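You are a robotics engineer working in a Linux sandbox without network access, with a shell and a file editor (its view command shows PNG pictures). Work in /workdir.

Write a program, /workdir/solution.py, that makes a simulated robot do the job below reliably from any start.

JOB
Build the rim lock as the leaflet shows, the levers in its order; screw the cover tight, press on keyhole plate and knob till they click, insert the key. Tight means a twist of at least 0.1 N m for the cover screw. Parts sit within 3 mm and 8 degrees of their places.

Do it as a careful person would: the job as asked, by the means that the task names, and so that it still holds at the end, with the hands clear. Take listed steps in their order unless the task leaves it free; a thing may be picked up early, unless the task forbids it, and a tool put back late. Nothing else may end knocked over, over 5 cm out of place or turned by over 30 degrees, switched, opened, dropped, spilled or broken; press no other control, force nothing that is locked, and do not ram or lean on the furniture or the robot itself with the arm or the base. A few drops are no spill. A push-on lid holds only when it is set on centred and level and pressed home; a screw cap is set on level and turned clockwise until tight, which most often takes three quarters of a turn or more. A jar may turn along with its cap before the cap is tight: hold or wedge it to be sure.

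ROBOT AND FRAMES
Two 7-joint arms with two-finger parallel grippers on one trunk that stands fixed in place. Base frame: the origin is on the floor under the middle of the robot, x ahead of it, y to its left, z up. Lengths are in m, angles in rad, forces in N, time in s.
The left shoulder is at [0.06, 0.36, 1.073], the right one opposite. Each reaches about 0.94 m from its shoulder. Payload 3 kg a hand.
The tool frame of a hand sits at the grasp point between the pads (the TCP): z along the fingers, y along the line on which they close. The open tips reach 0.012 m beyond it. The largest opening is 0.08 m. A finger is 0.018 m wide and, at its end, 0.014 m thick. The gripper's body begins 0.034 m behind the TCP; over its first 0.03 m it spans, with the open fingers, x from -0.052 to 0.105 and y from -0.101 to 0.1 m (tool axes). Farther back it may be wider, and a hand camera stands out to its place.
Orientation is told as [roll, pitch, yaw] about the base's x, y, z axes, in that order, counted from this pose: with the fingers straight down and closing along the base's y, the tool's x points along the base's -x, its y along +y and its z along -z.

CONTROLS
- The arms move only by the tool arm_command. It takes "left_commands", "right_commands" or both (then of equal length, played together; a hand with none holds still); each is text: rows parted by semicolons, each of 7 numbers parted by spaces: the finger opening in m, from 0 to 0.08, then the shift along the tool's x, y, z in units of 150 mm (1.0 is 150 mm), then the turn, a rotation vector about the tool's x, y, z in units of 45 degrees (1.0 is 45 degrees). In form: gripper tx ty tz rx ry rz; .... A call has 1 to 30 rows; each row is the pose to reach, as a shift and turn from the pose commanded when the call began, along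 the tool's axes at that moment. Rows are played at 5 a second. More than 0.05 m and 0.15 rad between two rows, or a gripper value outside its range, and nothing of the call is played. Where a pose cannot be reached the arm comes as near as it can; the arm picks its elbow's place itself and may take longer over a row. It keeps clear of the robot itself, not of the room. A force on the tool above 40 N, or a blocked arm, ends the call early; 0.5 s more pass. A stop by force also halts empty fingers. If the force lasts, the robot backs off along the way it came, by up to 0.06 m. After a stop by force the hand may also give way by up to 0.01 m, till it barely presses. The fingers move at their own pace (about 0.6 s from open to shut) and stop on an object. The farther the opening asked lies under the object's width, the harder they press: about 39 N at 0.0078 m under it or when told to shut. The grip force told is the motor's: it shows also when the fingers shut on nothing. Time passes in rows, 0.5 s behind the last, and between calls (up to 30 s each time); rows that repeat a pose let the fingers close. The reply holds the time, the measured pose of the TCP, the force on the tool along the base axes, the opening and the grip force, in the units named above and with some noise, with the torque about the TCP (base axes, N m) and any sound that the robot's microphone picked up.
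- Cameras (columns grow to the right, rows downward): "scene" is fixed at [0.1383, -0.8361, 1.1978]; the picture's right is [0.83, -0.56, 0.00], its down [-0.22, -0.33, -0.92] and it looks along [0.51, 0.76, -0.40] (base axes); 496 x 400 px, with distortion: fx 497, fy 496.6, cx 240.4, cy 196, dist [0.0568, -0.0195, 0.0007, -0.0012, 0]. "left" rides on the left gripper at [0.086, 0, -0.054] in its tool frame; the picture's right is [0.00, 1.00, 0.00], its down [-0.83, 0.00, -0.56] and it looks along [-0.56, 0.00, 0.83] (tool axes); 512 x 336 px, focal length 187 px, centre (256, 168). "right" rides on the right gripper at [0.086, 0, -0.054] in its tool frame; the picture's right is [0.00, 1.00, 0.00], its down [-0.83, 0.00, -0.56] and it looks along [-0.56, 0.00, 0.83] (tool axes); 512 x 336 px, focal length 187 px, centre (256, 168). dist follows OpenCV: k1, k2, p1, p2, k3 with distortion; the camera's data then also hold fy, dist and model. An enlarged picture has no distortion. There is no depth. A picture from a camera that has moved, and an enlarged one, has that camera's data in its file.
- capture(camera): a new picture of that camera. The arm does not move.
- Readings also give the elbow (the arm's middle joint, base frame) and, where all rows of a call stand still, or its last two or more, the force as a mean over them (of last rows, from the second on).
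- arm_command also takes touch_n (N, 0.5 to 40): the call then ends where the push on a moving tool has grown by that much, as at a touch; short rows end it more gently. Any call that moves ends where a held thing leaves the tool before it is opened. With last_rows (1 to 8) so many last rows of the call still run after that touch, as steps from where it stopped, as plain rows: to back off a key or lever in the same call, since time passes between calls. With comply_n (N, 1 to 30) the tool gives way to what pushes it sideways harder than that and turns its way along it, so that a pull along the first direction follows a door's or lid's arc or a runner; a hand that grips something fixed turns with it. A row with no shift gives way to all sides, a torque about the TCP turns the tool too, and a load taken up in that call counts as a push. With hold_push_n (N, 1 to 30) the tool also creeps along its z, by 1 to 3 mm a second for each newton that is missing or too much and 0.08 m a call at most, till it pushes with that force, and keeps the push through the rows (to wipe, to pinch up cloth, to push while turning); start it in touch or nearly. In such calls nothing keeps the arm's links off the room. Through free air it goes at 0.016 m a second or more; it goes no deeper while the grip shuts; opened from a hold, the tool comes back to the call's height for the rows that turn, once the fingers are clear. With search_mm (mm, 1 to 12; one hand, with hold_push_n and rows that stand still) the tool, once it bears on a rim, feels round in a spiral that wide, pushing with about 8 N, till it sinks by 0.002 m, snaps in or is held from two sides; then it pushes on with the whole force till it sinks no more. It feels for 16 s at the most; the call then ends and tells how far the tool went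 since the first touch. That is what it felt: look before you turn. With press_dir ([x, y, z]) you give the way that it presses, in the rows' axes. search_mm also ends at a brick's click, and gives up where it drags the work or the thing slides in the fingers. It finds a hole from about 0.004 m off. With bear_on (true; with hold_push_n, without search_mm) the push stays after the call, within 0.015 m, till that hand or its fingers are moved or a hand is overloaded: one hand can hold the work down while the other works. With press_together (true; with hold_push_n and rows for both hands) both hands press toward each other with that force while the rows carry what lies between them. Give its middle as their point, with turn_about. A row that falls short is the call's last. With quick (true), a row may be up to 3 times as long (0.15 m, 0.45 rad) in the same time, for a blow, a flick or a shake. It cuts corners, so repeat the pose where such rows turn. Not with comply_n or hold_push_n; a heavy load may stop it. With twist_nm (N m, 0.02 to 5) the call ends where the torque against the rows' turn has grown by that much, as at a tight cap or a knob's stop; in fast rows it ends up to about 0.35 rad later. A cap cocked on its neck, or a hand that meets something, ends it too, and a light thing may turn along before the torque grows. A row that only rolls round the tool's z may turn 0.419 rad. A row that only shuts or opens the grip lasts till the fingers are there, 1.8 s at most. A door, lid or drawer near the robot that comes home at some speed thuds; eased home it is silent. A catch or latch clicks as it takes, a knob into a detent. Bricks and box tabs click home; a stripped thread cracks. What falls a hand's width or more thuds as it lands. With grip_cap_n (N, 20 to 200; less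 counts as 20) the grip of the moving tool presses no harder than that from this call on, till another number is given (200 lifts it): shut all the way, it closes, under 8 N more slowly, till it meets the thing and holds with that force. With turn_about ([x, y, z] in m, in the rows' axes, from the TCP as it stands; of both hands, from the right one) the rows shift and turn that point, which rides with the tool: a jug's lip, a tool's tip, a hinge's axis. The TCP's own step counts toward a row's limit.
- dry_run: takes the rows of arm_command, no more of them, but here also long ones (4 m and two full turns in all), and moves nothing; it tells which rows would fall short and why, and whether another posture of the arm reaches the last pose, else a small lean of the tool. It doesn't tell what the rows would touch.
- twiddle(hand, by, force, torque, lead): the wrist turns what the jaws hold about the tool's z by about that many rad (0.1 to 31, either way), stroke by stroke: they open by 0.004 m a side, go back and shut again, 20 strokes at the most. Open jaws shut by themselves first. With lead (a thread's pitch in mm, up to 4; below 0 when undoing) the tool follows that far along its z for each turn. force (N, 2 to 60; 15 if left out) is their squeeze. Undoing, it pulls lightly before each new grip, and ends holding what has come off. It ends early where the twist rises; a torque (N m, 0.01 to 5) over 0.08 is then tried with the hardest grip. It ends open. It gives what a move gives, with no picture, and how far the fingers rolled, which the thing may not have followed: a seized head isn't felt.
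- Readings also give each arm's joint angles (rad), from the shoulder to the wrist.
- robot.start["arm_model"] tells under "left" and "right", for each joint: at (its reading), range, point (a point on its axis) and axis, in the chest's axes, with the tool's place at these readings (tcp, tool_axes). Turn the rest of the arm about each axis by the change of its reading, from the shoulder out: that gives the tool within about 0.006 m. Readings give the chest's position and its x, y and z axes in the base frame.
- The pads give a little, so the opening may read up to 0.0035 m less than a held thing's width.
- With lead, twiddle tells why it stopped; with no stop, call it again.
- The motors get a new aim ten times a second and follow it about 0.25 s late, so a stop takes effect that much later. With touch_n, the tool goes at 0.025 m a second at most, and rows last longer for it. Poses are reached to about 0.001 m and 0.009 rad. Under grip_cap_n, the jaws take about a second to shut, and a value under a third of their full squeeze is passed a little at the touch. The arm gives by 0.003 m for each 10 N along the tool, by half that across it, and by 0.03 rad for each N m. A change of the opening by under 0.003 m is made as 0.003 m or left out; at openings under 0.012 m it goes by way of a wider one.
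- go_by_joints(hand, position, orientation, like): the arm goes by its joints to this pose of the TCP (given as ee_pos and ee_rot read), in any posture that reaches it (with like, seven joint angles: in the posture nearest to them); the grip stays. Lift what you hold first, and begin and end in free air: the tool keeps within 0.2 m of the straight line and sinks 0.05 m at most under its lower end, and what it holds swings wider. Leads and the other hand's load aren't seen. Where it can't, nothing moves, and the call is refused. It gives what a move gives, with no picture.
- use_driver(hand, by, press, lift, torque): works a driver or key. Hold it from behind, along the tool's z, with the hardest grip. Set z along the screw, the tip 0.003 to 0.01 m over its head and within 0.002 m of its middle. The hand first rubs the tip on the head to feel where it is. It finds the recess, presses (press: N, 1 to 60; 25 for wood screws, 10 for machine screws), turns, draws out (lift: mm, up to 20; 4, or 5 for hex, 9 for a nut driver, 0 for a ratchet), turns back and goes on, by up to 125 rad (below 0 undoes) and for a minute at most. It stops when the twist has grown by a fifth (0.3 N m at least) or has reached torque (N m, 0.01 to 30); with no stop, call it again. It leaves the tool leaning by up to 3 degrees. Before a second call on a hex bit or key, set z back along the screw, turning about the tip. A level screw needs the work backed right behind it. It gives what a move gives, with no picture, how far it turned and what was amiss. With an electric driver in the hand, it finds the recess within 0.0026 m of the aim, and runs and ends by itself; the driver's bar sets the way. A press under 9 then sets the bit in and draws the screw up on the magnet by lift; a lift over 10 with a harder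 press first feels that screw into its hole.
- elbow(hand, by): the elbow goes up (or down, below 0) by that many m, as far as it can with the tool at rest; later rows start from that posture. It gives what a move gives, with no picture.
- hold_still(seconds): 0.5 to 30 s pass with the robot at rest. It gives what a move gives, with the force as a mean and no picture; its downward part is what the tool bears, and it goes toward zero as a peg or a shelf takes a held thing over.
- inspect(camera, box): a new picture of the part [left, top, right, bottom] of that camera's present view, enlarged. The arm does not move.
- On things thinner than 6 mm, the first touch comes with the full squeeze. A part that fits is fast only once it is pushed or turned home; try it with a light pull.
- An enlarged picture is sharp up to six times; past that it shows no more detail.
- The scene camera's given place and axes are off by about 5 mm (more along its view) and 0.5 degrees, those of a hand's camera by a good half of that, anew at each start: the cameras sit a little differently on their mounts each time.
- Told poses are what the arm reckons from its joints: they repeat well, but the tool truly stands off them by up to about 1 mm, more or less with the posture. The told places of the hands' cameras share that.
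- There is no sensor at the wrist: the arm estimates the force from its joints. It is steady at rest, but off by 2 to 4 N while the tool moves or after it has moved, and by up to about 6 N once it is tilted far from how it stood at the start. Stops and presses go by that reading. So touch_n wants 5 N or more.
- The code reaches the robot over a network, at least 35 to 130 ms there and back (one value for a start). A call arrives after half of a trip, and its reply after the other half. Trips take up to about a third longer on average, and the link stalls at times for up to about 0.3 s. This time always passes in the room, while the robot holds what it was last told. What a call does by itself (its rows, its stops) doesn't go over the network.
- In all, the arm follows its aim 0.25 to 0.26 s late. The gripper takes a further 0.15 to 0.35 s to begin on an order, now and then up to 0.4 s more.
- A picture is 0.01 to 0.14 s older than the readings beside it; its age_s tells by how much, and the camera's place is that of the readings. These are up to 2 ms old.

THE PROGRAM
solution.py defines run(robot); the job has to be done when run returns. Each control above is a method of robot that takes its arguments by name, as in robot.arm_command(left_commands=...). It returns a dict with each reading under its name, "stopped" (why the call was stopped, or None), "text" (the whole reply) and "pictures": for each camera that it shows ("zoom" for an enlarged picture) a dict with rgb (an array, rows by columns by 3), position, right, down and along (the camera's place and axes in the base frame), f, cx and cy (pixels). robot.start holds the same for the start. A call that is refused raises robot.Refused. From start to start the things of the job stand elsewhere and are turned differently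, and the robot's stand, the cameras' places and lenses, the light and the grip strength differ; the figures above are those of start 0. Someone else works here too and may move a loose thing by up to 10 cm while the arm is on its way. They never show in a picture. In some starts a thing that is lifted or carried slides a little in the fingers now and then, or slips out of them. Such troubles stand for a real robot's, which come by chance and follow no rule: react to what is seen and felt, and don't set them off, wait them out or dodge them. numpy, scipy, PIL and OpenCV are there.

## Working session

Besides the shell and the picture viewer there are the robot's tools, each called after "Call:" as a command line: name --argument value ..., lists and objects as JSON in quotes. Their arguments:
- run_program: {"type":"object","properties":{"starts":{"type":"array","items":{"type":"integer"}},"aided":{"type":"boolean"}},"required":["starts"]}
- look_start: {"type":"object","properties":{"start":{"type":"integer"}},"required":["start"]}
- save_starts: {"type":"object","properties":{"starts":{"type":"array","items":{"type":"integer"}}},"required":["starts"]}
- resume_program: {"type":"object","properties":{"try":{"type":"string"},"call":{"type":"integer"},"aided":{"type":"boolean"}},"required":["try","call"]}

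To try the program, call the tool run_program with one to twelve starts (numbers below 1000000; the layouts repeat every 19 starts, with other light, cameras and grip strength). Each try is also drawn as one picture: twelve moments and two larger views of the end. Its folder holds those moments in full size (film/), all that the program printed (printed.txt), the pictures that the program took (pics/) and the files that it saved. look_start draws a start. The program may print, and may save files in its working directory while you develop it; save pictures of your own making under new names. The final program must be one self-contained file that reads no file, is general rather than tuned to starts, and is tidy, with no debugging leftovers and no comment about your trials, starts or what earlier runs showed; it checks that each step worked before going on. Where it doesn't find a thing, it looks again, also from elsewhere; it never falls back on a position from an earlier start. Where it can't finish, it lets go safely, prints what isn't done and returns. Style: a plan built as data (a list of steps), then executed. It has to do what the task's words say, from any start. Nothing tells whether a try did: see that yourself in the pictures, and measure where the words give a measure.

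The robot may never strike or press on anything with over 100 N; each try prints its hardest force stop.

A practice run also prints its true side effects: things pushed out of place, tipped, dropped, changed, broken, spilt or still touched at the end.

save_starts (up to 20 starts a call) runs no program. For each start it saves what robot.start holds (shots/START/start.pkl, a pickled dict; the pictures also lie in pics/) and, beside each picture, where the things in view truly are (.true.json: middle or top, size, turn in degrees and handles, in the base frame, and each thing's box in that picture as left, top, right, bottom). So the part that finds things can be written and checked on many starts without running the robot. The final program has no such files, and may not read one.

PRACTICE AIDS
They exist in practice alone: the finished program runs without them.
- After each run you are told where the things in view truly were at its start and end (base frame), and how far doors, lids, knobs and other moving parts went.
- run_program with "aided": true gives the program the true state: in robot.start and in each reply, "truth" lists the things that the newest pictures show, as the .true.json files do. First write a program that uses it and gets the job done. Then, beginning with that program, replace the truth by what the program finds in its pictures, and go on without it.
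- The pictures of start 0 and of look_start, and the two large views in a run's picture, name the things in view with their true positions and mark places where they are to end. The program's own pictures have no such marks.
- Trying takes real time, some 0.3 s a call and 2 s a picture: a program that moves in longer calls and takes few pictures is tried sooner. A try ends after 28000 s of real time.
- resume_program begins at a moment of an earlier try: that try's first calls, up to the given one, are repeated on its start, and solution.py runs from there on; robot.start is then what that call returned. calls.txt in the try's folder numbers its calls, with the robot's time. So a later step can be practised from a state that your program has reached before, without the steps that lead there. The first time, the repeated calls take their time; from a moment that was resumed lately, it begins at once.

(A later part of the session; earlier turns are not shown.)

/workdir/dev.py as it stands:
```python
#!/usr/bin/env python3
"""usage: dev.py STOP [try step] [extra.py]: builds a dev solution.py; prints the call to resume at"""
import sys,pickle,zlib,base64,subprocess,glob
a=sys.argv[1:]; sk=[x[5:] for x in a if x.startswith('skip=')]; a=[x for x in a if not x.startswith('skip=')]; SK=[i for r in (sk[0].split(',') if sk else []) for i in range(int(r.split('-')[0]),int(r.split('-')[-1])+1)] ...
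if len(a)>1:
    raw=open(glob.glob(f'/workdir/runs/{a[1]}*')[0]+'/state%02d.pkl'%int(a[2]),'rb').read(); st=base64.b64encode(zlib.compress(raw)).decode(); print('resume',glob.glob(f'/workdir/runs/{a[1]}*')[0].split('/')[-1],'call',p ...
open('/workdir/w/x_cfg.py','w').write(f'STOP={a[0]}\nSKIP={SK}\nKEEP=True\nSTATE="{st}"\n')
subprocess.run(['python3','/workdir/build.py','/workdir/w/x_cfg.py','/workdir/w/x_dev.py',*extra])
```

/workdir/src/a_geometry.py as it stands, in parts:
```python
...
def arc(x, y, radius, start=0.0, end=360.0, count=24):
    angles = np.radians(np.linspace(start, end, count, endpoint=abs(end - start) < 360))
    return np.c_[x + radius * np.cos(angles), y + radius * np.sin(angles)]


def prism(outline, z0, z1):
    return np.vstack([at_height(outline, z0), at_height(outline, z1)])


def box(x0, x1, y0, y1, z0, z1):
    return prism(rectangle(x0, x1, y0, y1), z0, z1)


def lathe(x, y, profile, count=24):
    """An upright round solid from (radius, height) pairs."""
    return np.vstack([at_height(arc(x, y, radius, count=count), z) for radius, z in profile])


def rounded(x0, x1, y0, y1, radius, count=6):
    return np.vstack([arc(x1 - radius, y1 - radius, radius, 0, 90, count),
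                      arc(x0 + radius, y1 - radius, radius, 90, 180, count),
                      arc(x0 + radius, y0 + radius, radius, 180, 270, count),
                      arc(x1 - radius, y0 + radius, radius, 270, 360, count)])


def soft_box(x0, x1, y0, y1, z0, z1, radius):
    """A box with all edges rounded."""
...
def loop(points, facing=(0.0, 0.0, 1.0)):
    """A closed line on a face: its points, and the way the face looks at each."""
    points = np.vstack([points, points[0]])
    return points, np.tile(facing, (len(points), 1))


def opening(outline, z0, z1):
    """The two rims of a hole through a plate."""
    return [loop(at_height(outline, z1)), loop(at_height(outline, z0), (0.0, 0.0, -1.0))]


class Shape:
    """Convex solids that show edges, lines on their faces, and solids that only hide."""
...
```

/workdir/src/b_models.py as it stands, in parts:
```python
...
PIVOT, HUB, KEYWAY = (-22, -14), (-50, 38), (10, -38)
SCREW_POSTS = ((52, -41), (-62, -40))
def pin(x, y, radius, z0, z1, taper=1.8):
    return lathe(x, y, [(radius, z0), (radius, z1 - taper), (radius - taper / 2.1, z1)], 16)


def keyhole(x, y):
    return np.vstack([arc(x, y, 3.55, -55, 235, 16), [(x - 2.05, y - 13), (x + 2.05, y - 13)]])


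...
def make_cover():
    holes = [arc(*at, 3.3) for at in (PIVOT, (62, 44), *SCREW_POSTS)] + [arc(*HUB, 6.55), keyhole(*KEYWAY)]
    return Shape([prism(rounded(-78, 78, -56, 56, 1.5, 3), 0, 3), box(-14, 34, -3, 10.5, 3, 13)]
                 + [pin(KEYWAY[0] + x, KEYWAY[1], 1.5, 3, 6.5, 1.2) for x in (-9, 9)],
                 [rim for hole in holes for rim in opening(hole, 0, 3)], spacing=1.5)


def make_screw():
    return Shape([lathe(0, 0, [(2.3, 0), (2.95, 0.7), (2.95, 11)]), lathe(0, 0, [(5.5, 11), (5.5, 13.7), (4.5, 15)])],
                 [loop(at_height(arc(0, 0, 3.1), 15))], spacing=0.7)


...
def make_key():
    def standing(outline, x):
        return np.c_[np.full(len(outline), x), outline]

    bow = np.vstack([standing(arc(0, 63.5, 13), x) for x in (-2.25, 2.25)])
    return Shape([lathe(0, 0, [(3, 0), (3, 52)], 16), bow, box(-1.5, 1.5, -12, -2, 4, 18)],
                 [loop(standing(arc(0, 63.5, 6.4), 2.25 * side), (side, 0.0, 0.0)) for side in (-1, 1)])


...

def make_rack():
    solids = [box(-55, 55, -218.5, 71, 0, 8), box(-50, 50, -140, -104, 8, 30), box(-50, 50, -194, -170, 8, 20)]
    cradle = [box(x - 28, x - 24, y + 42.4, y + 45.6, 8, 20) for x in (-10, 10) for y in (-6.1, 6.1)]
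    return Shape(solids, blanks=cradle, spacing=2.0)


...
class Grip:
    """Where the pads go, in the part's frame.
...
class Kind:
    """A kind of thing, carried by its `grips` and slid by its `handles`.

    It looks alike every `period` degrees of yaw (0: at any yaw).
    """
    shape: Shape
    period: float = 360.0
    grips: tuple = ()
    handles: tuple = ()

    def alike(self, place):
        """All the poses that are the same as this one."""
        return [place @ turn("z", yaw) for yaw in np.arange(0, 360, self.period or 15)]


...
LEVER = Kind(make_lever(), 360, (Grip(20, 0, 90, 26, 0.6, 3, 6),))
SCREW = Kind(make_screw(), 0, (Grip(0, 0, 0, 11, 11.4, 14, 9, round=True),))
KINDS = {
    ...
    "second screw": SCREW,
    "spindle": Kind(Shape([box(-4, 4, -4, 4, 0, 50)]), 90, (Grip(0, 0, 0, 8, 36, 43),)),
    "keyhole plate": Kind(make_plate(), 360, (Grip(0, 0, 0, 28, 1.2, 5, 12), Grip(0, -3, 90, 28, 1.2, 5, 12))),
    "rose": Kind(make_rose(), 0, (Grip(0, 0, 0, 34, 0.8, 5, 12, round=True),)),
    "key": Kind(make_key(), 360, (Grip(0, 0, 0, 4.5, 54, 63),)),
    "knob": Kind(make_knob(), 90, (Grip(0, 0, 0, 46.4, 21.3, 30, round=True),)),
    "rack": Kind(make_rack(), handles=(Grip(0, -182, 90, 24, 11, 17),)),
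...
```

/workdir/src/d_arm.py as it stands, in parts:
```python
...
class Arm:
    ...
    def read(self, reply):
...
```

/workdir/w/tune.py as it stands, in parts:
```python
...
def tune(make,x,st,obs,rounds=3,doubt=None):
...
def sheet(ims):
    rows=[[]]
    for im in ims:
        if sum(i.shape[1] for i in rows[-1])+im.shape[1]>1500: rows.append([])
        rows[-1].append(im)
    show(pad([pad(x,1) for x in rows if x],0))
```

View /workdir/w/v.png

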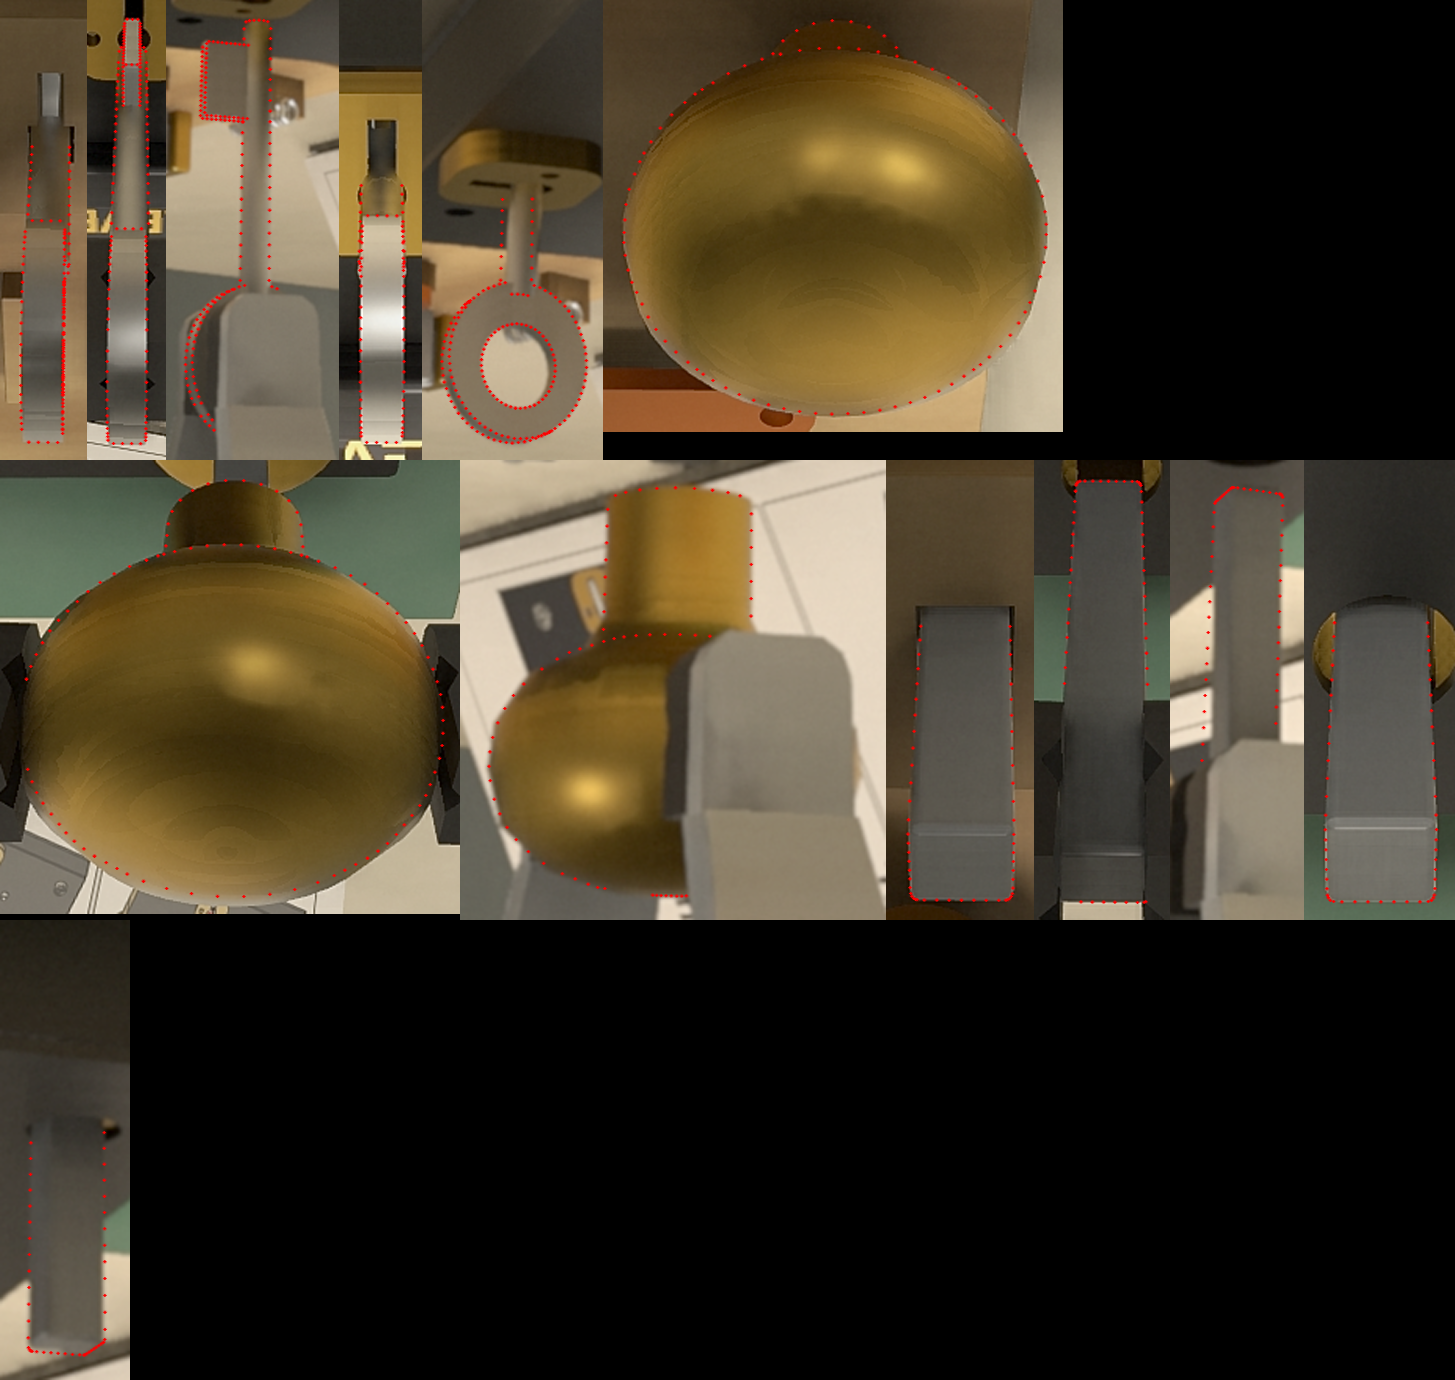

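```bash
cd /workdir && python3 - <<'E'
p='src/b_models.py'; s=open(p).read()
a=s.index("    bow = np.vstack([standing"); b=s.index("def make_rack")
s=s[:a]+'''    bow = np.vstack([standing(arc(0, 63, 13), x) for x in (-2.25, 2.25)])
    return Shape([lathe(0, 0, [(2.85, 0), (2.85, 52)], 16), bow, box(-1.5, 1.5, -11.7, -2, 5, 19.8)],
                 [loop(standing(arc(0, 64, 7), 2.25 * side), (side, 0.0, 0.0)) for side in (-1, 1)])


def make_knob():
    angles = np.radians([-70, -55, -40, -27, -13, 0, 13, 27, 40, 55, 70, 85])
    return Shape([lathe(0, 0, [(9.4, 0), (9.4, 18)]),
                  lathe(0, 0, zip(23 * np.cos(angles) ** 0.85, 30 + 14 * np.sin(angles)), 32)], spacing=2.0)


'''+s[b:]
s=s.replace("Shape([box(-4, 4, -4, 4, 0, 50)])","Shape([soft_box(-4, 4, -4, 4, 0, 50, 0.6)])")
s=s.replace("Grip(0, 0, 0, 46.4, 21.3, 30, round=True),))","Grip(0, 0, 0, 46, 21.3, 30, round=True),), shows_yaw=False)")
s=s.replace("""    handles: tuple = ()

    def alike""","""    handles: tuple = ()
    shows_yaw: bool = True

    def alike""")
s=s.replace("SCREW = Kind(make_screw(), 0, (Grip(0, 0, 0, 11, 11.4, 14, 9, round=True),))","SCREW = Kind(make_screw(), 0, (Grip(0, 0, 0, 11, 11.4, 14, 9, round=True),), shows_yaw=False)")
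s=s.replace("(Grip(0, 0, 0, 34, 0.8, 5, 12, round=True),)),","(Grip(0, 0, 0, 34, 0.8, 5, 12, round=True),), shows_yaw=False),")
s=s.replace("box(-14, 34, -3, 10.5, 3, 13)]","soft_box(-14, 34, -3.2, 10.6, 1, 13, 1.5)]")
open(p,'w').write(s)
E
cd w; cat > t1.py <<'E'
from tune import *
def cover(x0,x1,y0,y1,h,r,sr,sh,hr):
    holes=[arc(*at,hr) for at in(PIVOT,(62,44),*SCREW_POSTS)]+[arc(*HUB,6.55),keyhole(*KEYWAY)]
    return Shape([prism(rounded(-78,78,-56,56,1.5,3),0,3),soft_box(x0,x1,y0,y1,1,h,r)]+[pin(KEYWAY[0]+x,KEYWAY[1],sr,3,sh,1.2) for x in(-9,9)],[rim for hole in holes for rim in opening(hole,0,3)],spacing=1.5)
def snib(a,b,c,d,e,f,g,H,r,H2):
    return Shape([box(-a,a,-b,-c,0,H),box(-d,d,-c,e,6,H),soft_box(-g,g,e,f,0,H2,r)])
ims=tune(cover,[-14,34,-3.2,10.6,13,1.5,1.5,6.5,3.3],[.5,.5,.3,.3,.3,.4,.2,.3,.15],['021:1','021:6','027:20:0','027:27:0','026:6:0'],rounds=2)[2:]
ims+=tune(snib,[8,10,2,4,3,10,8,20,2,20],[.2,.2,.2,.2,.2,.2,.2,.3,.4,.3],['018:8','018:14','018:16']); sheet(ims)
E
python3 t1.py
```

```text
[-14.   34.   -3.2  10.6  13.    1.5   1.5   6.5   3.3] 0.6694364335907066
[-14.   34.   -3.2  10.3  13.9   1.9   1.5   6.5   3.3] 0.692
[-14.    34.    -3.39  10.11  13.9    2.15   1.5    6.5    3.3 ] 0.696
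  moved [ 0.05 -0.   -0.  ] z 739.8 share 0.90
  moved [ 0.18  0.03 -0.02] z 766.5 share 0.85
  moved [ 0.24 -0.42 -0.15] z 766.0 share 0.75
  moved [-0.08  0.02 -0.01] z 766.5 share 0.88
  moved [ 0.24 -0.45 -0.23] z 765.8 share 0.74
[ 8. 10.  2.  4.  3. 10.  8. 20.  2. 20.] 0.6375777683796987
[ 8.  10.   2.   4.2  3.2 10.   8.2 19.7  2.  20. ] 0.661
[ 8.  10.   2.   4.2  3.2 10.   8.2 19.7  2.  20. ] 0.661
[ 8.   10.    1.92  4.2   3.2  10.    8.2  19.7   2.   19.88] 0.665
  moved [-0.1  -0.22  0.49] z 748.8 share 0.84
  moved [-0.06 -0.17  0.11] z 772.6 share 0.76
  moved [-0.2  -0.13  0.26] z 746.5 share 0.90
```

View /workdir/w/v.png

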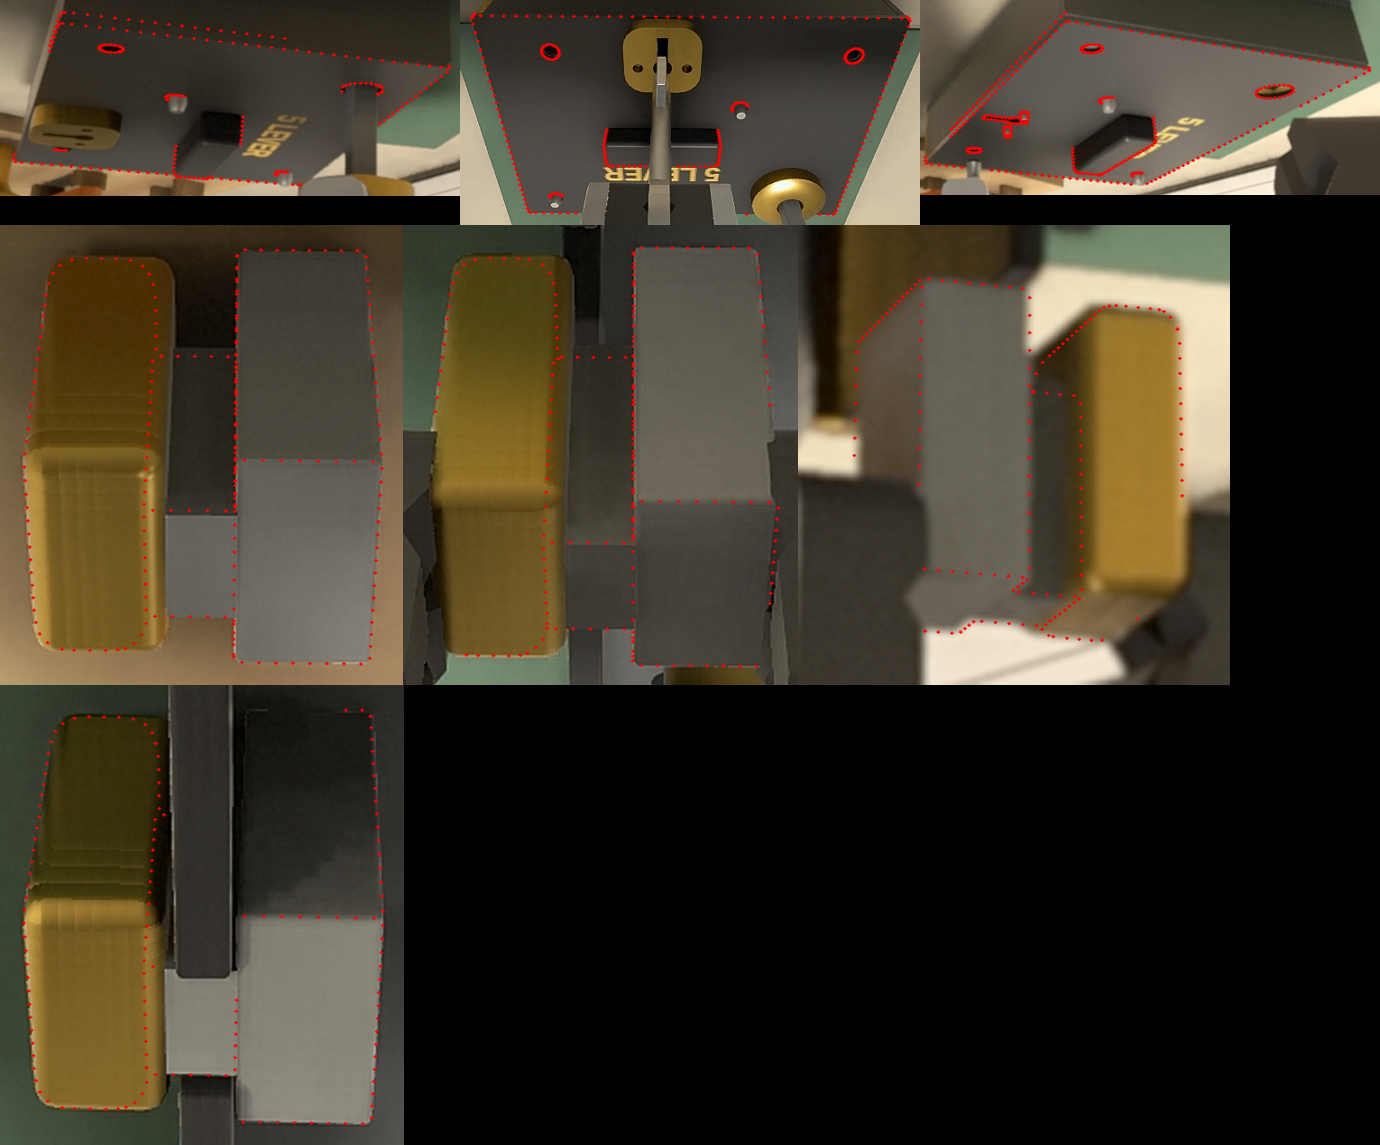

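```bash
cd /workdir; ls; wc -l src/*.py; cat src/a_geometry.py src/b_models.py
```

```text
build.py
dev.py
pics
runs
shots
solution.py
src
start0
w
  248 src/a_geometry.py
  287 src/b_models.py
  235 src/c_vision.py
  185 src/d_arm.py
  173 src/e_bench.py
  165 src/f_lookout.py
  252 src/g_locksmith.py
   27 src/h_plan.py
 1572 total
from dataclasses import dataclass
from itertools import islice, permutations, product

import cv2
import numpy as np
from scipy.spatial import ConvexHull
from scipy.spatial.transform import Rotation

# ----------------------------------------------------------------------------
# Poses (4 x 4 matrices; lengths in mm, angles in degrees unless named otherwise)
# ----------------------------------------------------------------------------


def pose(position=(0, 0, 0), rotation=None):
    matrix = np.eye(4)
    matrix[:3, 3] = position
    if rotation is not None:
        matrix[:3, :3] = rotation
    return matrix


def shift(x=0.0, y=0.0, z=0.0):
    return pose((x, y, z))


def turn(axis, degrees):
    return pose(rotation=Rotation.from_euler(axis, degrees, degrees=True).as_matrix())


def flat(x, y, z, yaw=0.0):
    return shift(x, y, z) @ turn("z", yaw)


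def lifted(matrix, height):
    return shift(z=height) @ matrix


def inverse(matrix):
    return np.linalg.inv(matrix)


def apply(matrix, points):
    return np.asarray(points, float) @ matrix[:3, :3].T + matrix[:3, 3]


def from_vector(vector):
    """The pose of a shift (mm) and a rotation vector (rad)."""
    return pose(vector[:3], Rotation.from_rotvec(vector[3:]).as_matrix())


def to_vector(matrix):
    return np.r_[matrix[:3, 3], Rotation.from_matrix(matrix[:3, :3]).as_rotvec()]


def yaw_of(matrix):
    return np.degrees(np.arctan2(matrix[1, 0], matrix[0, 0]))


def tilt_of(matrix):
    return np.degrees(np.arccos(np.clip(matrix[2, 2], -1, 1)))


def wrap(degrees, period=360.0):
    return (degrees + period / 2) % period - period / 2


def upright(tool):
    """The tool's pose with its lean taken out, so that it points straight down."""
    axis = np.cross(tool[:3, 2], (0, 0, -1))
    angle = np.arccos(np.clip(-tool[2, 2], -1, 1))
    return pose(tool[:3, 3], Rotation.from_rotvec(angle * unit(axis)).as_matrix() @ tool[:3, :3])


def unit(vectors):
    return vectors / np.maximum(np.linalg.norm(vectors, axis=-1, keepdims=True), 1e-9)


# ----------------------------------------------------------------------------
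# Shapes: unions of convex solids, with lines drawn on their faces
# ----------------------------------------------------------------------------


def at_height(outline, z):
    return np.c_[np.asarray(outline, float), np.full(len(outline), float(z))]


def rectangle(x0, x1, y0, y1):
    return np.array([(x0, y0), (x1, y0), (x1, y1), (x0, y1)], float)


def arc(x, y, radius, start=0.0, end=360.0, count=24):
    angles = np.radians(np.linspace(start, end, count, endpoint=abs(end - start) < 360))
    return np.c_[x + radius * np.cos(angles), y + radius * np.sin(angles)]


def prism(outline, z0, z1):
    return np.vstack([at_height(outline, z0), at_height(outline, z1)])


def box(x0, x1, y0, y1, z0, z1):
    return prism(rectangle(x0, x1, y0, y1), z0, z1)


def lathe(x, y, profile, count=24):
    """An upright round solid from (radius, height) pairs."""
    return np.vstack([at_height(arc(x, y, radius, count=count), z) for radius, z in profile])


def rounded(x0, x1, y0, y1, radius, count=6):
    return np.vstack([arc(x1 - radius, y1 - radius, radius, 0, 90, count),
                      arc(x0 + radius, y1 - radius, radius, 90, 180, count),
                      arc(x0 + radius, y0 + radius, radius, 180, 270, count),
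                      arc(x1 - radius, y0 + radius, radius, 270, 360, count)])


def soft_box(x0, x1, y0, y1, z0, z1, radius):
    """A box with all edges rounded."""
    rings = []
    for angle in np.radians([0, 30, 60, 90]):
        inset, rise = radius * (1 - np.cos(angle)), radius * np.sin(angle)
        outline = rounded(x0 + inset, x1 - inset, y0 + inset, y1 - inset, radius - inset, 4)
        rings.append(prism(outline, z0 + radius - rise, z1 - radius + rise))
    return np.vstack(rings)


def loop(points, facing=(0.0, 0.0, 1.0)):
    """A closed line on a face: its points, and the way the face looks at each."""
    points = np.vstack([points, points[0]])
    return points, np.tile(facing, (len(points), 1))


def opening(outline, z0, z1):
    """The two rims of a hole through a plate."""
    return [loop(at_height(outline, z1)), loop(at_height(outline, z0), (0.0, 0.0, -1.0))]


class Shape:
    """Convex solids that show edges, lines on their faces, and solids that only hide."""

    CREASE = np.cos(np.radians(50))

    def __init__(self, solids=(), lines=(), blanks=(), spacing=1.0):
        self.makings, self.volumes = (solids, lines, blanks), [*solids, *blanks]
        self.planes, self.bounds = [], []
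        edges, offset = [], 0
        for index, corners in enumerate(self.volumes):
            hull = ConvexHull(corners)
            self.planes.append(np.unique(hull.equations.round(5), axis=0))
            middle = (corners.min(0) + corners.max(0)) / 2
            self.bounds.append((middle, np.linalg.norm(corners - middle, axis=1).max()))
            if index < len(solids):
                edges += self._hull_edges(hull, offset)
                offset += len(corners)
        for points, facing in lines:
            edges += [(offset + i, offset + i + 1, facing[i], facing[i], True)
                      for i in range(len(points) - 1)]
            offset += len(points)
        corners = np.vstack([*solids, *(points for points, _ in lines), *blanks])
        self.middle = (corners.min(0) + corners.max(0)) / 2
        self.radius = np.linalg.norm(corners - self.middle, axis=1).max()
        self.corners = corners[ConvexHull(corners).vertices]
        self._sample(corners, edges, spacing)

    @classmethod
    def joined(cls, placed):
        """One shape from several (shape, pose) pairs."""
        solids, lines, blanks = [], [], []
        for shape, place in placed:
            solids += [apply(place, solid) for solid in shape.makings[0]]
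            lines += [(apply(place, points), facing @ place[:3, :3].T) for points, facing in shape.makings[1]]
            blanks += [apply(place, blank) for blank in shape.makings[2]]
        return cls(solids, lines, blanks)

    def _hull_edges(self, hull, offset):
        edges = []
        for face, (triangle, neighbours) in enumerate(zip(hull.simplices, hull.neighbors)):
            for k, other in enumerate(neighbours):
                left, right = hull.equations[face, :3], hull.equations[other, :3]
                if face < other and left @ right < 0.9995:
                    edges.append((offset + triangle[k - 1], offset + triangle[k - 2],
                                  left, right, left @ right < self.CREASE))
        return edges

    def _sample(self, corners, edges, spacing):
        rows = []
        for a, b, left, right, crease in edges:
            length = np.linalg.norm(corners[a] - corners[b])
            count = int(np.clip(round(length / spacing), 1, 12 + length / (4 * spacing)))
            rows += [(a, b, (i + 0.5) / count, crease, *left, *right) for i in range(count)]
        rows = np.array(rows, float).reshape(-1, 10)
        first, second = (corners[rows[:, i].astype(int)] for i in (0, 1))
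        points = first + rows[:, 2:3] * (second - first)
        real = ~self.contains(points, -0.08)
        for face, other in ((rows[:, 4:7], rows[:, 7:10]), (rows[:, 7:10], rows[:, 4:7])):
            beyond = points + 0.2 * unit(other - (other * face).sum(1, keepdims=True) * face)
            goes_on = self.contains(beyond - 0.03 * face) & ~self.contains(beyond + 0.03 * face)
            real &= ~(goes_on & ((other * face).sum(1) < self.CREASE))
        rows = rows[real]
        self.points, self.tangents = points[real], unit(second - first)[real]
        self.crease, self.left, self.right = rows[:, 3] > 0, rows[:, 4:7], rows[:, 7:10]

    def contains(self, points, margin=0.0):
        inside = np.zeros(len(points), bool)
        for planes, (middle, radius) in zip(self.planes, self.bounds):
            near = np.flatnonzero(((points - middle) ** 2).sum(1) < (radius + 2 * abs(margin)) ** 2)
            if len(near):
                inside[near] |= (points[near] @ planes[:, :3].T + planes[:, 3]).max(1) < margin
        return inside

    def hides(self, points, eye, margin=-0.08):
        """Which of the points lie behind this shape, seen from the eye (all in its frame)."""
        hidden = np.zeros(len(points), bool)
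        rays = eye - points
        lengths = np.maximum((rays ** 2).sum(1), 1e-9)

        def passes(middle, radius):
            nearest = np.clip(((middle - points) * rays).sum(1) / lengths, 0, 1)
            miss = points + nearest[:, None] * rays - middle
            return (miss ** 2).sum(1) < (radius + abs(margin)) ** 2

        if not passes(self.middle, self.radius).any():
            return hidden
        for planes, bound in zip(self.planes, self.bounds):
            near = np.flatnonzero(passes(*bound) & ~hidden)
            if not len(near):
                continue
            height = points[near] @ planes[:, :3].T + planes[:, 3] - margin
            rate = rays[near] @ planes[:, :3].T
            rate[np.abs(rate) < 1e-9] = 1e-9
            crossing = -height / rate
            enter = np.where(rate < 0, crossing, 0).max(1, initial=0)
            leave = np.where(rate > 0, crossing, 1).min(1, initial=1)
            hidden[near] = enter < leave
        return hidden

    def seen_from(self, eye):
        """Indices of the edge points that show from the eye (in this shape's frame)."""
        sight = eye - self.points
        left, right = (sight * self.left).sum(1) > 0, (sight * self.right).sum(1) > 0
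        shown = np.flatnonzero((left != right) | (self.crease & left))
        return shown[~self.hides(self.points[shown], eye)]

    def skin(self, spacing):
        """Points on the edges and just under the faces."""
        low, high = self.corners.min(0), self.corners.max(0)
        axes = [np.linspace(a, b, int((b - a) / spacing) + 2) for a, b in zip(low, high)]
        points = np.stack(np.meshgrid(*axes), -1).reshape(-1, 3)
        return np.vstack([self.points, points[self.contains(points, 0.01) & ~self.contains(points, -0.9 * spacing)]])
from a_geometry import *

# ----------------------------------------------------------------------------
# The hand
# ----------------------------------------------------------------------------

DOWN = pose(rotation=np.diag([-1.0, 1.0, -1.0]))
MOUNT = shift(86.1, 0, -53.6) @ turn("y", -34.21) @ turn("z", 90)
TIP_REACH, TIP_HALF, TIP_RADIUS = 12.2, 8.8, 4.45


def make_finger():
    """A finger in the tool's axes; y counts outward from its pad, which has crossed grooves."""
    def slab(outline, y, side):
        return np.c_[side * outline[:, 0], np.full(len(outline), y), outline[:, 1]]

    def tip(x, z):
        corner = arc(TIP_HALF - TIP_RADIUS, TIP_REACH - TIP_RADIUS, TIP_RADIUS, 0, 90, 5)
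        return np.vstack([[(x, z), (TIP_HALF, z)], corner, [(x, TIP_REACH)]])

    solids = []
    for side in (-1, 1):
        solids.append(np.vstack([slab(tip(2.16, 5.68), 0.06, side), slab(tip(0, 3.52), 1.6, side)]))
        solids.append(np.vstack([slab(rectangle(2.16, TIP_HALF, -5.33, 1.36), 0.06, side),
                                 slab(rectangle(0, TIP_HALF, -5.33, 3.52), 1.6, side)]))
    for z, depths in ((-5.33, (1.6, 9.65)), (-5.82, (9.65, 14.45))):
        solids.append(np.vstack([slab(tip(0, z), y, side) for y in depths for side in (-1, 1)]))
    solids.append(np.vstack([at_height(rectangle(-9.06, 9.06, 8.16, 15.62), -5.82),
                             at_height(rectangle(-10.46, 10.46, 18.52, 26.4), -24)]))
    return Shape(solids)


def make_palm():
    """The gripper's body with the box on its back, the camera on its stalk, and the wrist."""
    def across(outline, half):
        return np.array([(x, y, z) for x, z in outline for y in (-half, half)], float)

    body = [box(-18, 18, -95, 95, -40, -34), box(-21, 21, -101, 101, -60, -40), box(-32, 32, -104, 104, -105, -90)]
    return Shape([np.vstack(body), box(-52, -20, -17, 17, -86, -44), lathe(0, 0, [(50, -150), (50, -100)]),
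                  across([(92, -45), (73, -59), (92, -84), (111, -70)], 14),
                  across([(80, -62), (85, -75), (30, -105), (25, -92)], 8)], spacing=2.0)


FINGER = make_finger()
PALM = make_palm()
FINGER_SKIN = Shape([box(-TIP_HALF, TIP_HALF, 0, 14.45, -5.8, TIP_REACH), FINGER.volumes[-1]]).skin(1.6)
PALM_SKIN = PALM.skin(4.0)


def fingers_at(tool, width):
    return [(FINGER, tool @ turn("z", side) @ shift(y=width / 2)) for side in (0, 180)]


def finger_points(width):
    return np.vstack([apply(place, FINGER_SKIN) for _, place in fingers_at(np.eye(4), width)])


# ----------------------------------------------------------------------------
# The lock's parts and what they lie on; each has its origin in its underside
# ----------------------------------------------------------------------------

TABLE = 740.0
FLOOR, RIM, LID = 3.0, 24.0, 27.0
PIVOT, HUB, KEYWAY = (-22, -14), (-50, 38), (10, -38)
SCREW_POSTS = ((52, -41), (-62, -40))


def pin(x, y, radius, z0, z1, taper=1.8):
    return lathe(x, y, [(radius, z0), (radius, z1 - taper), (radius - taper / 2.1, z1)], 16)


def keyhole(x, y):
    return np.vstack([arc(x, y, 3.55, -55, 235, 16), [(x - 2.05, y - 13), (x + 2.05, y - 13)]])


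def make_case():
    walls = [(-78, -75, -56, 56), (-75, 75, -56, -53), (-75, 21.4, 53, 56), (30.6, 75, 53, 56),
             (75, 78, -56, -26.6), (75, 78, -1.4, 11.4), (75, 78, 32.6, 56)]
    solids = [box(-78, 78, -56, 56, 0, FLOOR), box(21.4, 30.6, 53, 56, FLOOR, 8),
              box(-45, -42, 16, 28, FLOOR, 10)]
    solids += [box(*wall, FLOOR, RIM) for wall in walls]
    solids += [pin(*at, 2.8, FLOOR, 30, 2.0) for at in (PIVOT, (62, 44))]
    solids += [pin(14, y, 2, FLOOR, 12) for y in (15.5, 28.5)]
    solids += [pin(*arc(*HUB, 11.4, angle, angle, 1)[0], 2, FLOOR, 9) for angle in (45, 135, 215, 325)]
    solids += [lathe(*at, [(6.5, FLOOR), (6.5, RIM)]) for at in SCREW_POSTS]
    solids += [box(x - 1.4, x + 1.4, y - 1.2, y + 1.2, FLOOR, 8)
               for x in (-39.5, -17.5) for y in (16.25, 27.75)]
    holes = [(arc(*at, 2.5), RIM) for at in SCREW_POSTS] + [(arc(*KEYWAY, 3.5), FLOOR)]
    return Shape(solids, [loop(at_height(*hole)) for hole in holes], spacing=1.5)


def make_follower():
    return Shape([lathe(0, 0, [(9, 0), (9, 20)]), box(-4, 4, -20, -7, 0, 8), pin(0, -16, 2, 8, 17)],
                 opening(rectangle(-4.3, 4.3, -4.3, 4.3), 0, 20))


def make_latch():
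    head = [(50, -10), (80, -10), (89, 7), (89, 10), (50, 10)]
    return Shape([box(-14, 50, -4, 4, 0, 8), prism(head, 0, 19), box(69.6, 74.4, 10, 14.8, 0, 19),
                  pin(-8, 0, 2, 8, 17)])


def make_snib():
    return Shape([box(-8, 8, -10, -2, 0, 20), box(-4, 4, -2, 3, 6, 20), soft_box(-8, 8, 3, 10, 0, 20, 2)])


def make_spring():
    """A coil along x. Only its two end turns are drawn, since all the others look alike."""
    def wire(first, flank):
        turns = np.linspace(first, first + 1, 25)
        along = np.interp(turns, (0, 0.75, 9.25, 10), (-13, -12.3, 12.3, 13)) + flank
        outward = np.c_[0 * turns, np.sin(2 * np.pi * turns), -np.cos(2 * np.pi * turns)]
        return np.outer(along, (1, 0, 0)) + 3.8 * outward + (0, 0, 4), outward

    core = apply(shift(z=4) @ turn("y", 90), lathe(0, 0, [(3.3, -12.3), (3.3, 12.3)], 12))
    return Shape(lines=[wire(first, flank) for first in (0, 9) for flank in (-0.42, 0.42)], blanks=[core])


def make_bolt():
    return Shape([box(-42, 48, -9, 9, 0, 3), box(48, 78, -12, 12, 0, 20), pin(14, 0, 2.15, 3, 20)],
                 opening(rectangle(-38, -18.9, -3.1, 3.1), 0, 3))


def make_link():
    return Shape([prism(np.vstack([arc(21, 0, 6, -90, 90, 9), arc(-21, 0, 6, 90, 270, 9)]), 0, 4)],
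                 opening(arc(21, 0, 2.5, count=16), 0, 4) + opening(arc(-21, 0, 2.5, count=16), 0, 4))


def make_lever():
    heel = np.vstack([arc(0, 0, 8, 108, 252, 9), [(14, -13), (25, -13), (25, 13), (14, 13)]])
    toe = [(39, -13), (52, -13), (62, -8.5), (62, 9), (57, 13), (39, 13)]
    holes = (arc(0, 0, 3.1, count=16), rectangle(33.3, 38.7, -3.1, 3.1), rectangle(47.1, 53, -3.1, 3.1))
    return Shape([prism(heel, 0, 3), box(25, 39, -10, 13, 0, 3), prism(toe, 0, 3)],
                 [rim for hole in holes for rim in opening(hole, 0, 3)]
                 + [loop(at_height([(6, -9.7), (6, 9.7)], 3)), loop(at_height([(25, -13), (25, 13)], 3))])


def make_cover():
    holes = [arc(*at, 3.3) for at in (PIVOT, (62, 44), *SCREW_POSTS)] + [arc(*HUB, 6.55), keyhole(*KEYWAY)]
    return Shape([prism(rounded(-78, 78, -56, 56, 1.5, 3), 0, 3), soft_box(-14, 34, -3.2, 10.6, 1, 13, 1.5)]
                 + [pin(KEYWAY[0] + x, KEYWAY[1], 1.5, 3, 6.5, 1.2) for x in (-9, 9)],
                 [rim for hole in holes for rim in opening(hole, 0, 3)], spacing=1.5)


def make_screw():
    return Shape([lathe(0, 0, [(2.3, 0), (2.95, 0.7), (2.95, 11)]), lathe(0, 0, [(5.5, 11), (5.5, 13.7), (4.5, 15)])],
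                 [loop(at_height(arc(0, 0, 3.1), 15))], spacing=0.7)


def make_plate():
    holes = (keyhole(0, 0), arc(-9, 0, 1.95, count=12), arc(9, 0, 1.95, count=12))
    return Shape([prism(rounded(-14, 14, -17, 11, 8), 0, 6)],
                 [rim for hole in holes for rim in opening(hole, 0, 6)])


def make_rose():
    return Shape([lathe(0, 0, [(17, 0), (17, 6.2), (14.5, 8.2), (10, 9)], 32)], opening(arc(0, 0, 6.15), 0, 9))


def make_key():
    def standing(outline, x):
        return np.c_[np.full(len(outline), x), outline]

    bow = np.vstack([standing(arc(0, 63, 13), x) for x in (-2.25, 2.25)])
    return Shape([lathe(0, 0, [(2.85, 0), (2.85, 52)], 16), bow, box(-1.5, 1.5, -11.7, -2, 5, 19.8)],
                 [loop(standing(arc(0, 64, 7), 2.25 * side), (side, 0.0, 0.0)) for side in (-1, 1)])


def make_knob():
    angles = np.radians([-70, -55, -40, -27, -13, 0, 13, 27, 40, 55, 70, 85])
    return Shape([lathe(0, 0, [(9.4, 0), (9.4, 18)]),
                  lathe(0, 0, zip(23 * np.cos(angles) ** 0.85, 30 + 14 * np.sin(angles)), 32)], spacing=2.0)


def make_rack():
    solids = [box(-55, 55, -218.5, 71, 0, 8), box(-50, 50, -140, -104, 8, 30), box(-50, 50, -194, -170, 8, 20)]
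    cradle = [box(x - 28, x - 24, y + 42.4, y + 45.6, 8, 20) for x in (-10, 10) for y in (-6.1, 6.1)]
    return Shape(solids, blanks=cradle, spacing=2.0)


def make_screwdriver():
    def round_bar(profile):
        return apply(shift(-90, 0, 14.5) @ turn("y", 90), lathe(0, 0, profile, 16))

    return Shape([round_bar([(7, 1), (13, 5), (16.5, 14), (16.5, 58), (12, 85)]),
                  round_bar([(12, 85), (13, 98), (10, 105), (5, 107)]),
                  round_bar([(2.8, 107), (2.8, 194), (1, 198)])], spacing=2.0)


LEANING = turn("y", 30) @ turn("z", -90) @ turn("x", 90)
LEVER_ICONS = ((120, 257, 0), (187, 257, 0), (-147.7, 169.3, 0), (-80.7, 169.3, 0), (-13.7, 169.3, 0))


def make_leaflet():
    """The sheet as it leans; LEANING maps its face (x to the right, y upward) to its foot."""
    strips = [apply(LEANING, box(-210, 210, y, y + 9, -4, -0.2)) for y in range(-4, 297, 9)]
    frames = [rectangle(-210, 210, -4.5, 297), rectangle(-201, 201, 3.7, 265.7), rectangle(-201, 201, 90.5, 178.5),
              rectangle(-134, 134, 90.5, 265.7), rectangle(-67, 67, 3.7, 265.7)]
    lines = [loop(apply(LEANING, at_height(frame, 0)), LEANING[:3, 2]) for frame in frames]
    return Shape(lines=lines, blanks=strips, spacing=3.0)


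@dataclass
class Grip:
    """Where the pads go, in the part's frame.

    They close along the direction `across` (degrees), reach down to the height `tips` and are
    centred on (x, y) at the height `level`. The hand may lean by `least` to `most` degrees.
    """
    x: float
    y: float
    across: float
    width: float
    tips: float
    level: float
    most: int = 21
    least: int = 0
    round: bool = False

    def leans(self):
        return [lean for lean in range(-self.most, self.most + 1, 3) if abs(lean) >= self.least]

    def tool(self, flip, lean):
        """The tool's pose in the part's frame; it leans about the closing direction, camera up."""
        angle, depth = np.radians(max(abs(lean), 1e-6)), self.level - self.tips
        chord = min(2 * TIP_HALF / np.cos(angle), 2 * depth / np.sin(2 * angle))
        side = 1 if lean >= 0 else -1
        corner = side * (chord / 2 - depth * np.tan(angle))
        return (flat(self.x, self.y, self.tips, self.across - 90 + flip) @ DOWN
                @ shift(x=-corner) @ turn("y", lean) @ shift(side * TIP_HALF, 0, -TIP_REACH))


@dataclass
class Kind:
    """A kind of thing, carried by its `grips` and slid by its `handles`.

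    It looks alike every `period` degrees of yaw (0: at any yaw).
    """
    shape: Shape
    period: float = 360.0
    grips: tuple = ()
    handles: tuple = ()
    shows_yaw: bool = True

    def alike(self, place):
        """All the poses that are the same as this one."""
        return [place @ turn("z", yaw) for yaw in np.arange(0, 360, self.period or 15)]


def round_pin(x, width, tips, level):
    return tuple(Grip(x, 0, across, width, tips, level, 33, round=True) for across in range(0, 180, 15))


LEVER_COLOURS = ("red", "yellow", "green", "blue", "white")
LEVER = Kind(make_lever(), 360, (Grip(20, 0, 90, 26, 0.6, 3, 6),))
SCREW = Kind(make_screw(), 0, (Grip(0, 0, 0, 11, 11.4, 14, 9, round=True),), shows_yaw=False)
KINDS = {
    "case": Kind(make_case(), handles=tuple(Grip(x, -54.5, 90, 3, 12, 20) for x in (12, -8, -28))),
    "follower": Kind(make_follower(), 360, (Grip(0, 0, 0, 18, 9, 16, round=True),)),
    "latch": Kind(make_latch(), 360, (Grip(69.5, 3.5, 0, 39, 9, 16),),
                  (Grip(69.5, 0, 0, 39, 4, 14, 33), *round_pin(-8, 4, 8.7, 16))),
    "snib": Kind(make_snib(), 360, (Grip(0, 0, 90, 20, 10, 16),)),
    "spring": Kind(make_spring(), 180, (Grip(0, 0, 90, 8, 1.5, 5.3, 18, 18),)),
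    "bolt": Kind(make_bolt(), 360, (Grip(63, 0, 0, 30, 6, 15),), round_pin(14, 4.3, 4.5, 15)),
    "link": Kind(make_link(), 180, (Grip(0, 0, 90, 12, -1.5, 3, 9), Grip(0, 0, 90, 12, 0.6, 4, 9))),
    **{f"{colour} lever": LEVER for colour in LEVER_COLOURS},
    "cover": Kind(make_cover(), 360, (Grip(0, 3.75, 90, 13.5, 4, 10), Grip(10, 3.75, 0, 48, 4, 10))),
    "first screw": SCREW,
    "second screw": SCREW,
    "spindle": Kind(Shape([soft_box(-4, 4, -4, 4, 0, 50, 0.6)]), 90, (Grip(0, 0, 0, 8, 36, 43),)),
    "keyhole plate": Kind(make_plate(), 360, (Grip(0, 0, 0, 28, 1.2, 5, 12), Grip(0, -3, 90, 28, 1.2, 5, 12))),
    "rose": Kind(make_rose(), 0, (Grip(0, 0, 0, 34, 0.8, 5, 12, round=True),), shows_yaw=False),
    "key": Kind(make_key(), 360, (Grip(0, 0, 0, 4.5, 54, 63),)),
    "knob": Kind(make_knob(), 90, (Grip(0, 0, 0, 46, 21.3, 30, round=True),), shows_yaw=False),
    "rack": Kind(make_rack(), handles=(Grip(0, -182, 90, 24, 11, 17),)),
    "tray": Kind(Shape([box(-102, 102, -85, 85, 0, 8)], spacing=2.0), 180),
    "mat": Kind(Shape([box(-104, 104, -81, 81, 0, 3)], spacing=2.0), 180),
    "screwdriver": Kind(make_screwdriver()),
    "leaflet": Kind(make_leaflet()),
}

RACK_PLACES = {
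    "knob": flat(-30, -54, 8), "link": flat(0, 0, 16), "keyhole plate": flat(34, -50.8, 16),
    "snib": flat(30, 44.2, 8), "spring": flat(-26, 44, 15), "spindle": flat(-36.4, -122, 8),
    "key": flat(36, -117.8, 8) @ turn("x", 3),
    "first screw": flat(36, -182, 9), "second screw": flat(-36, -182, 9),
}
```

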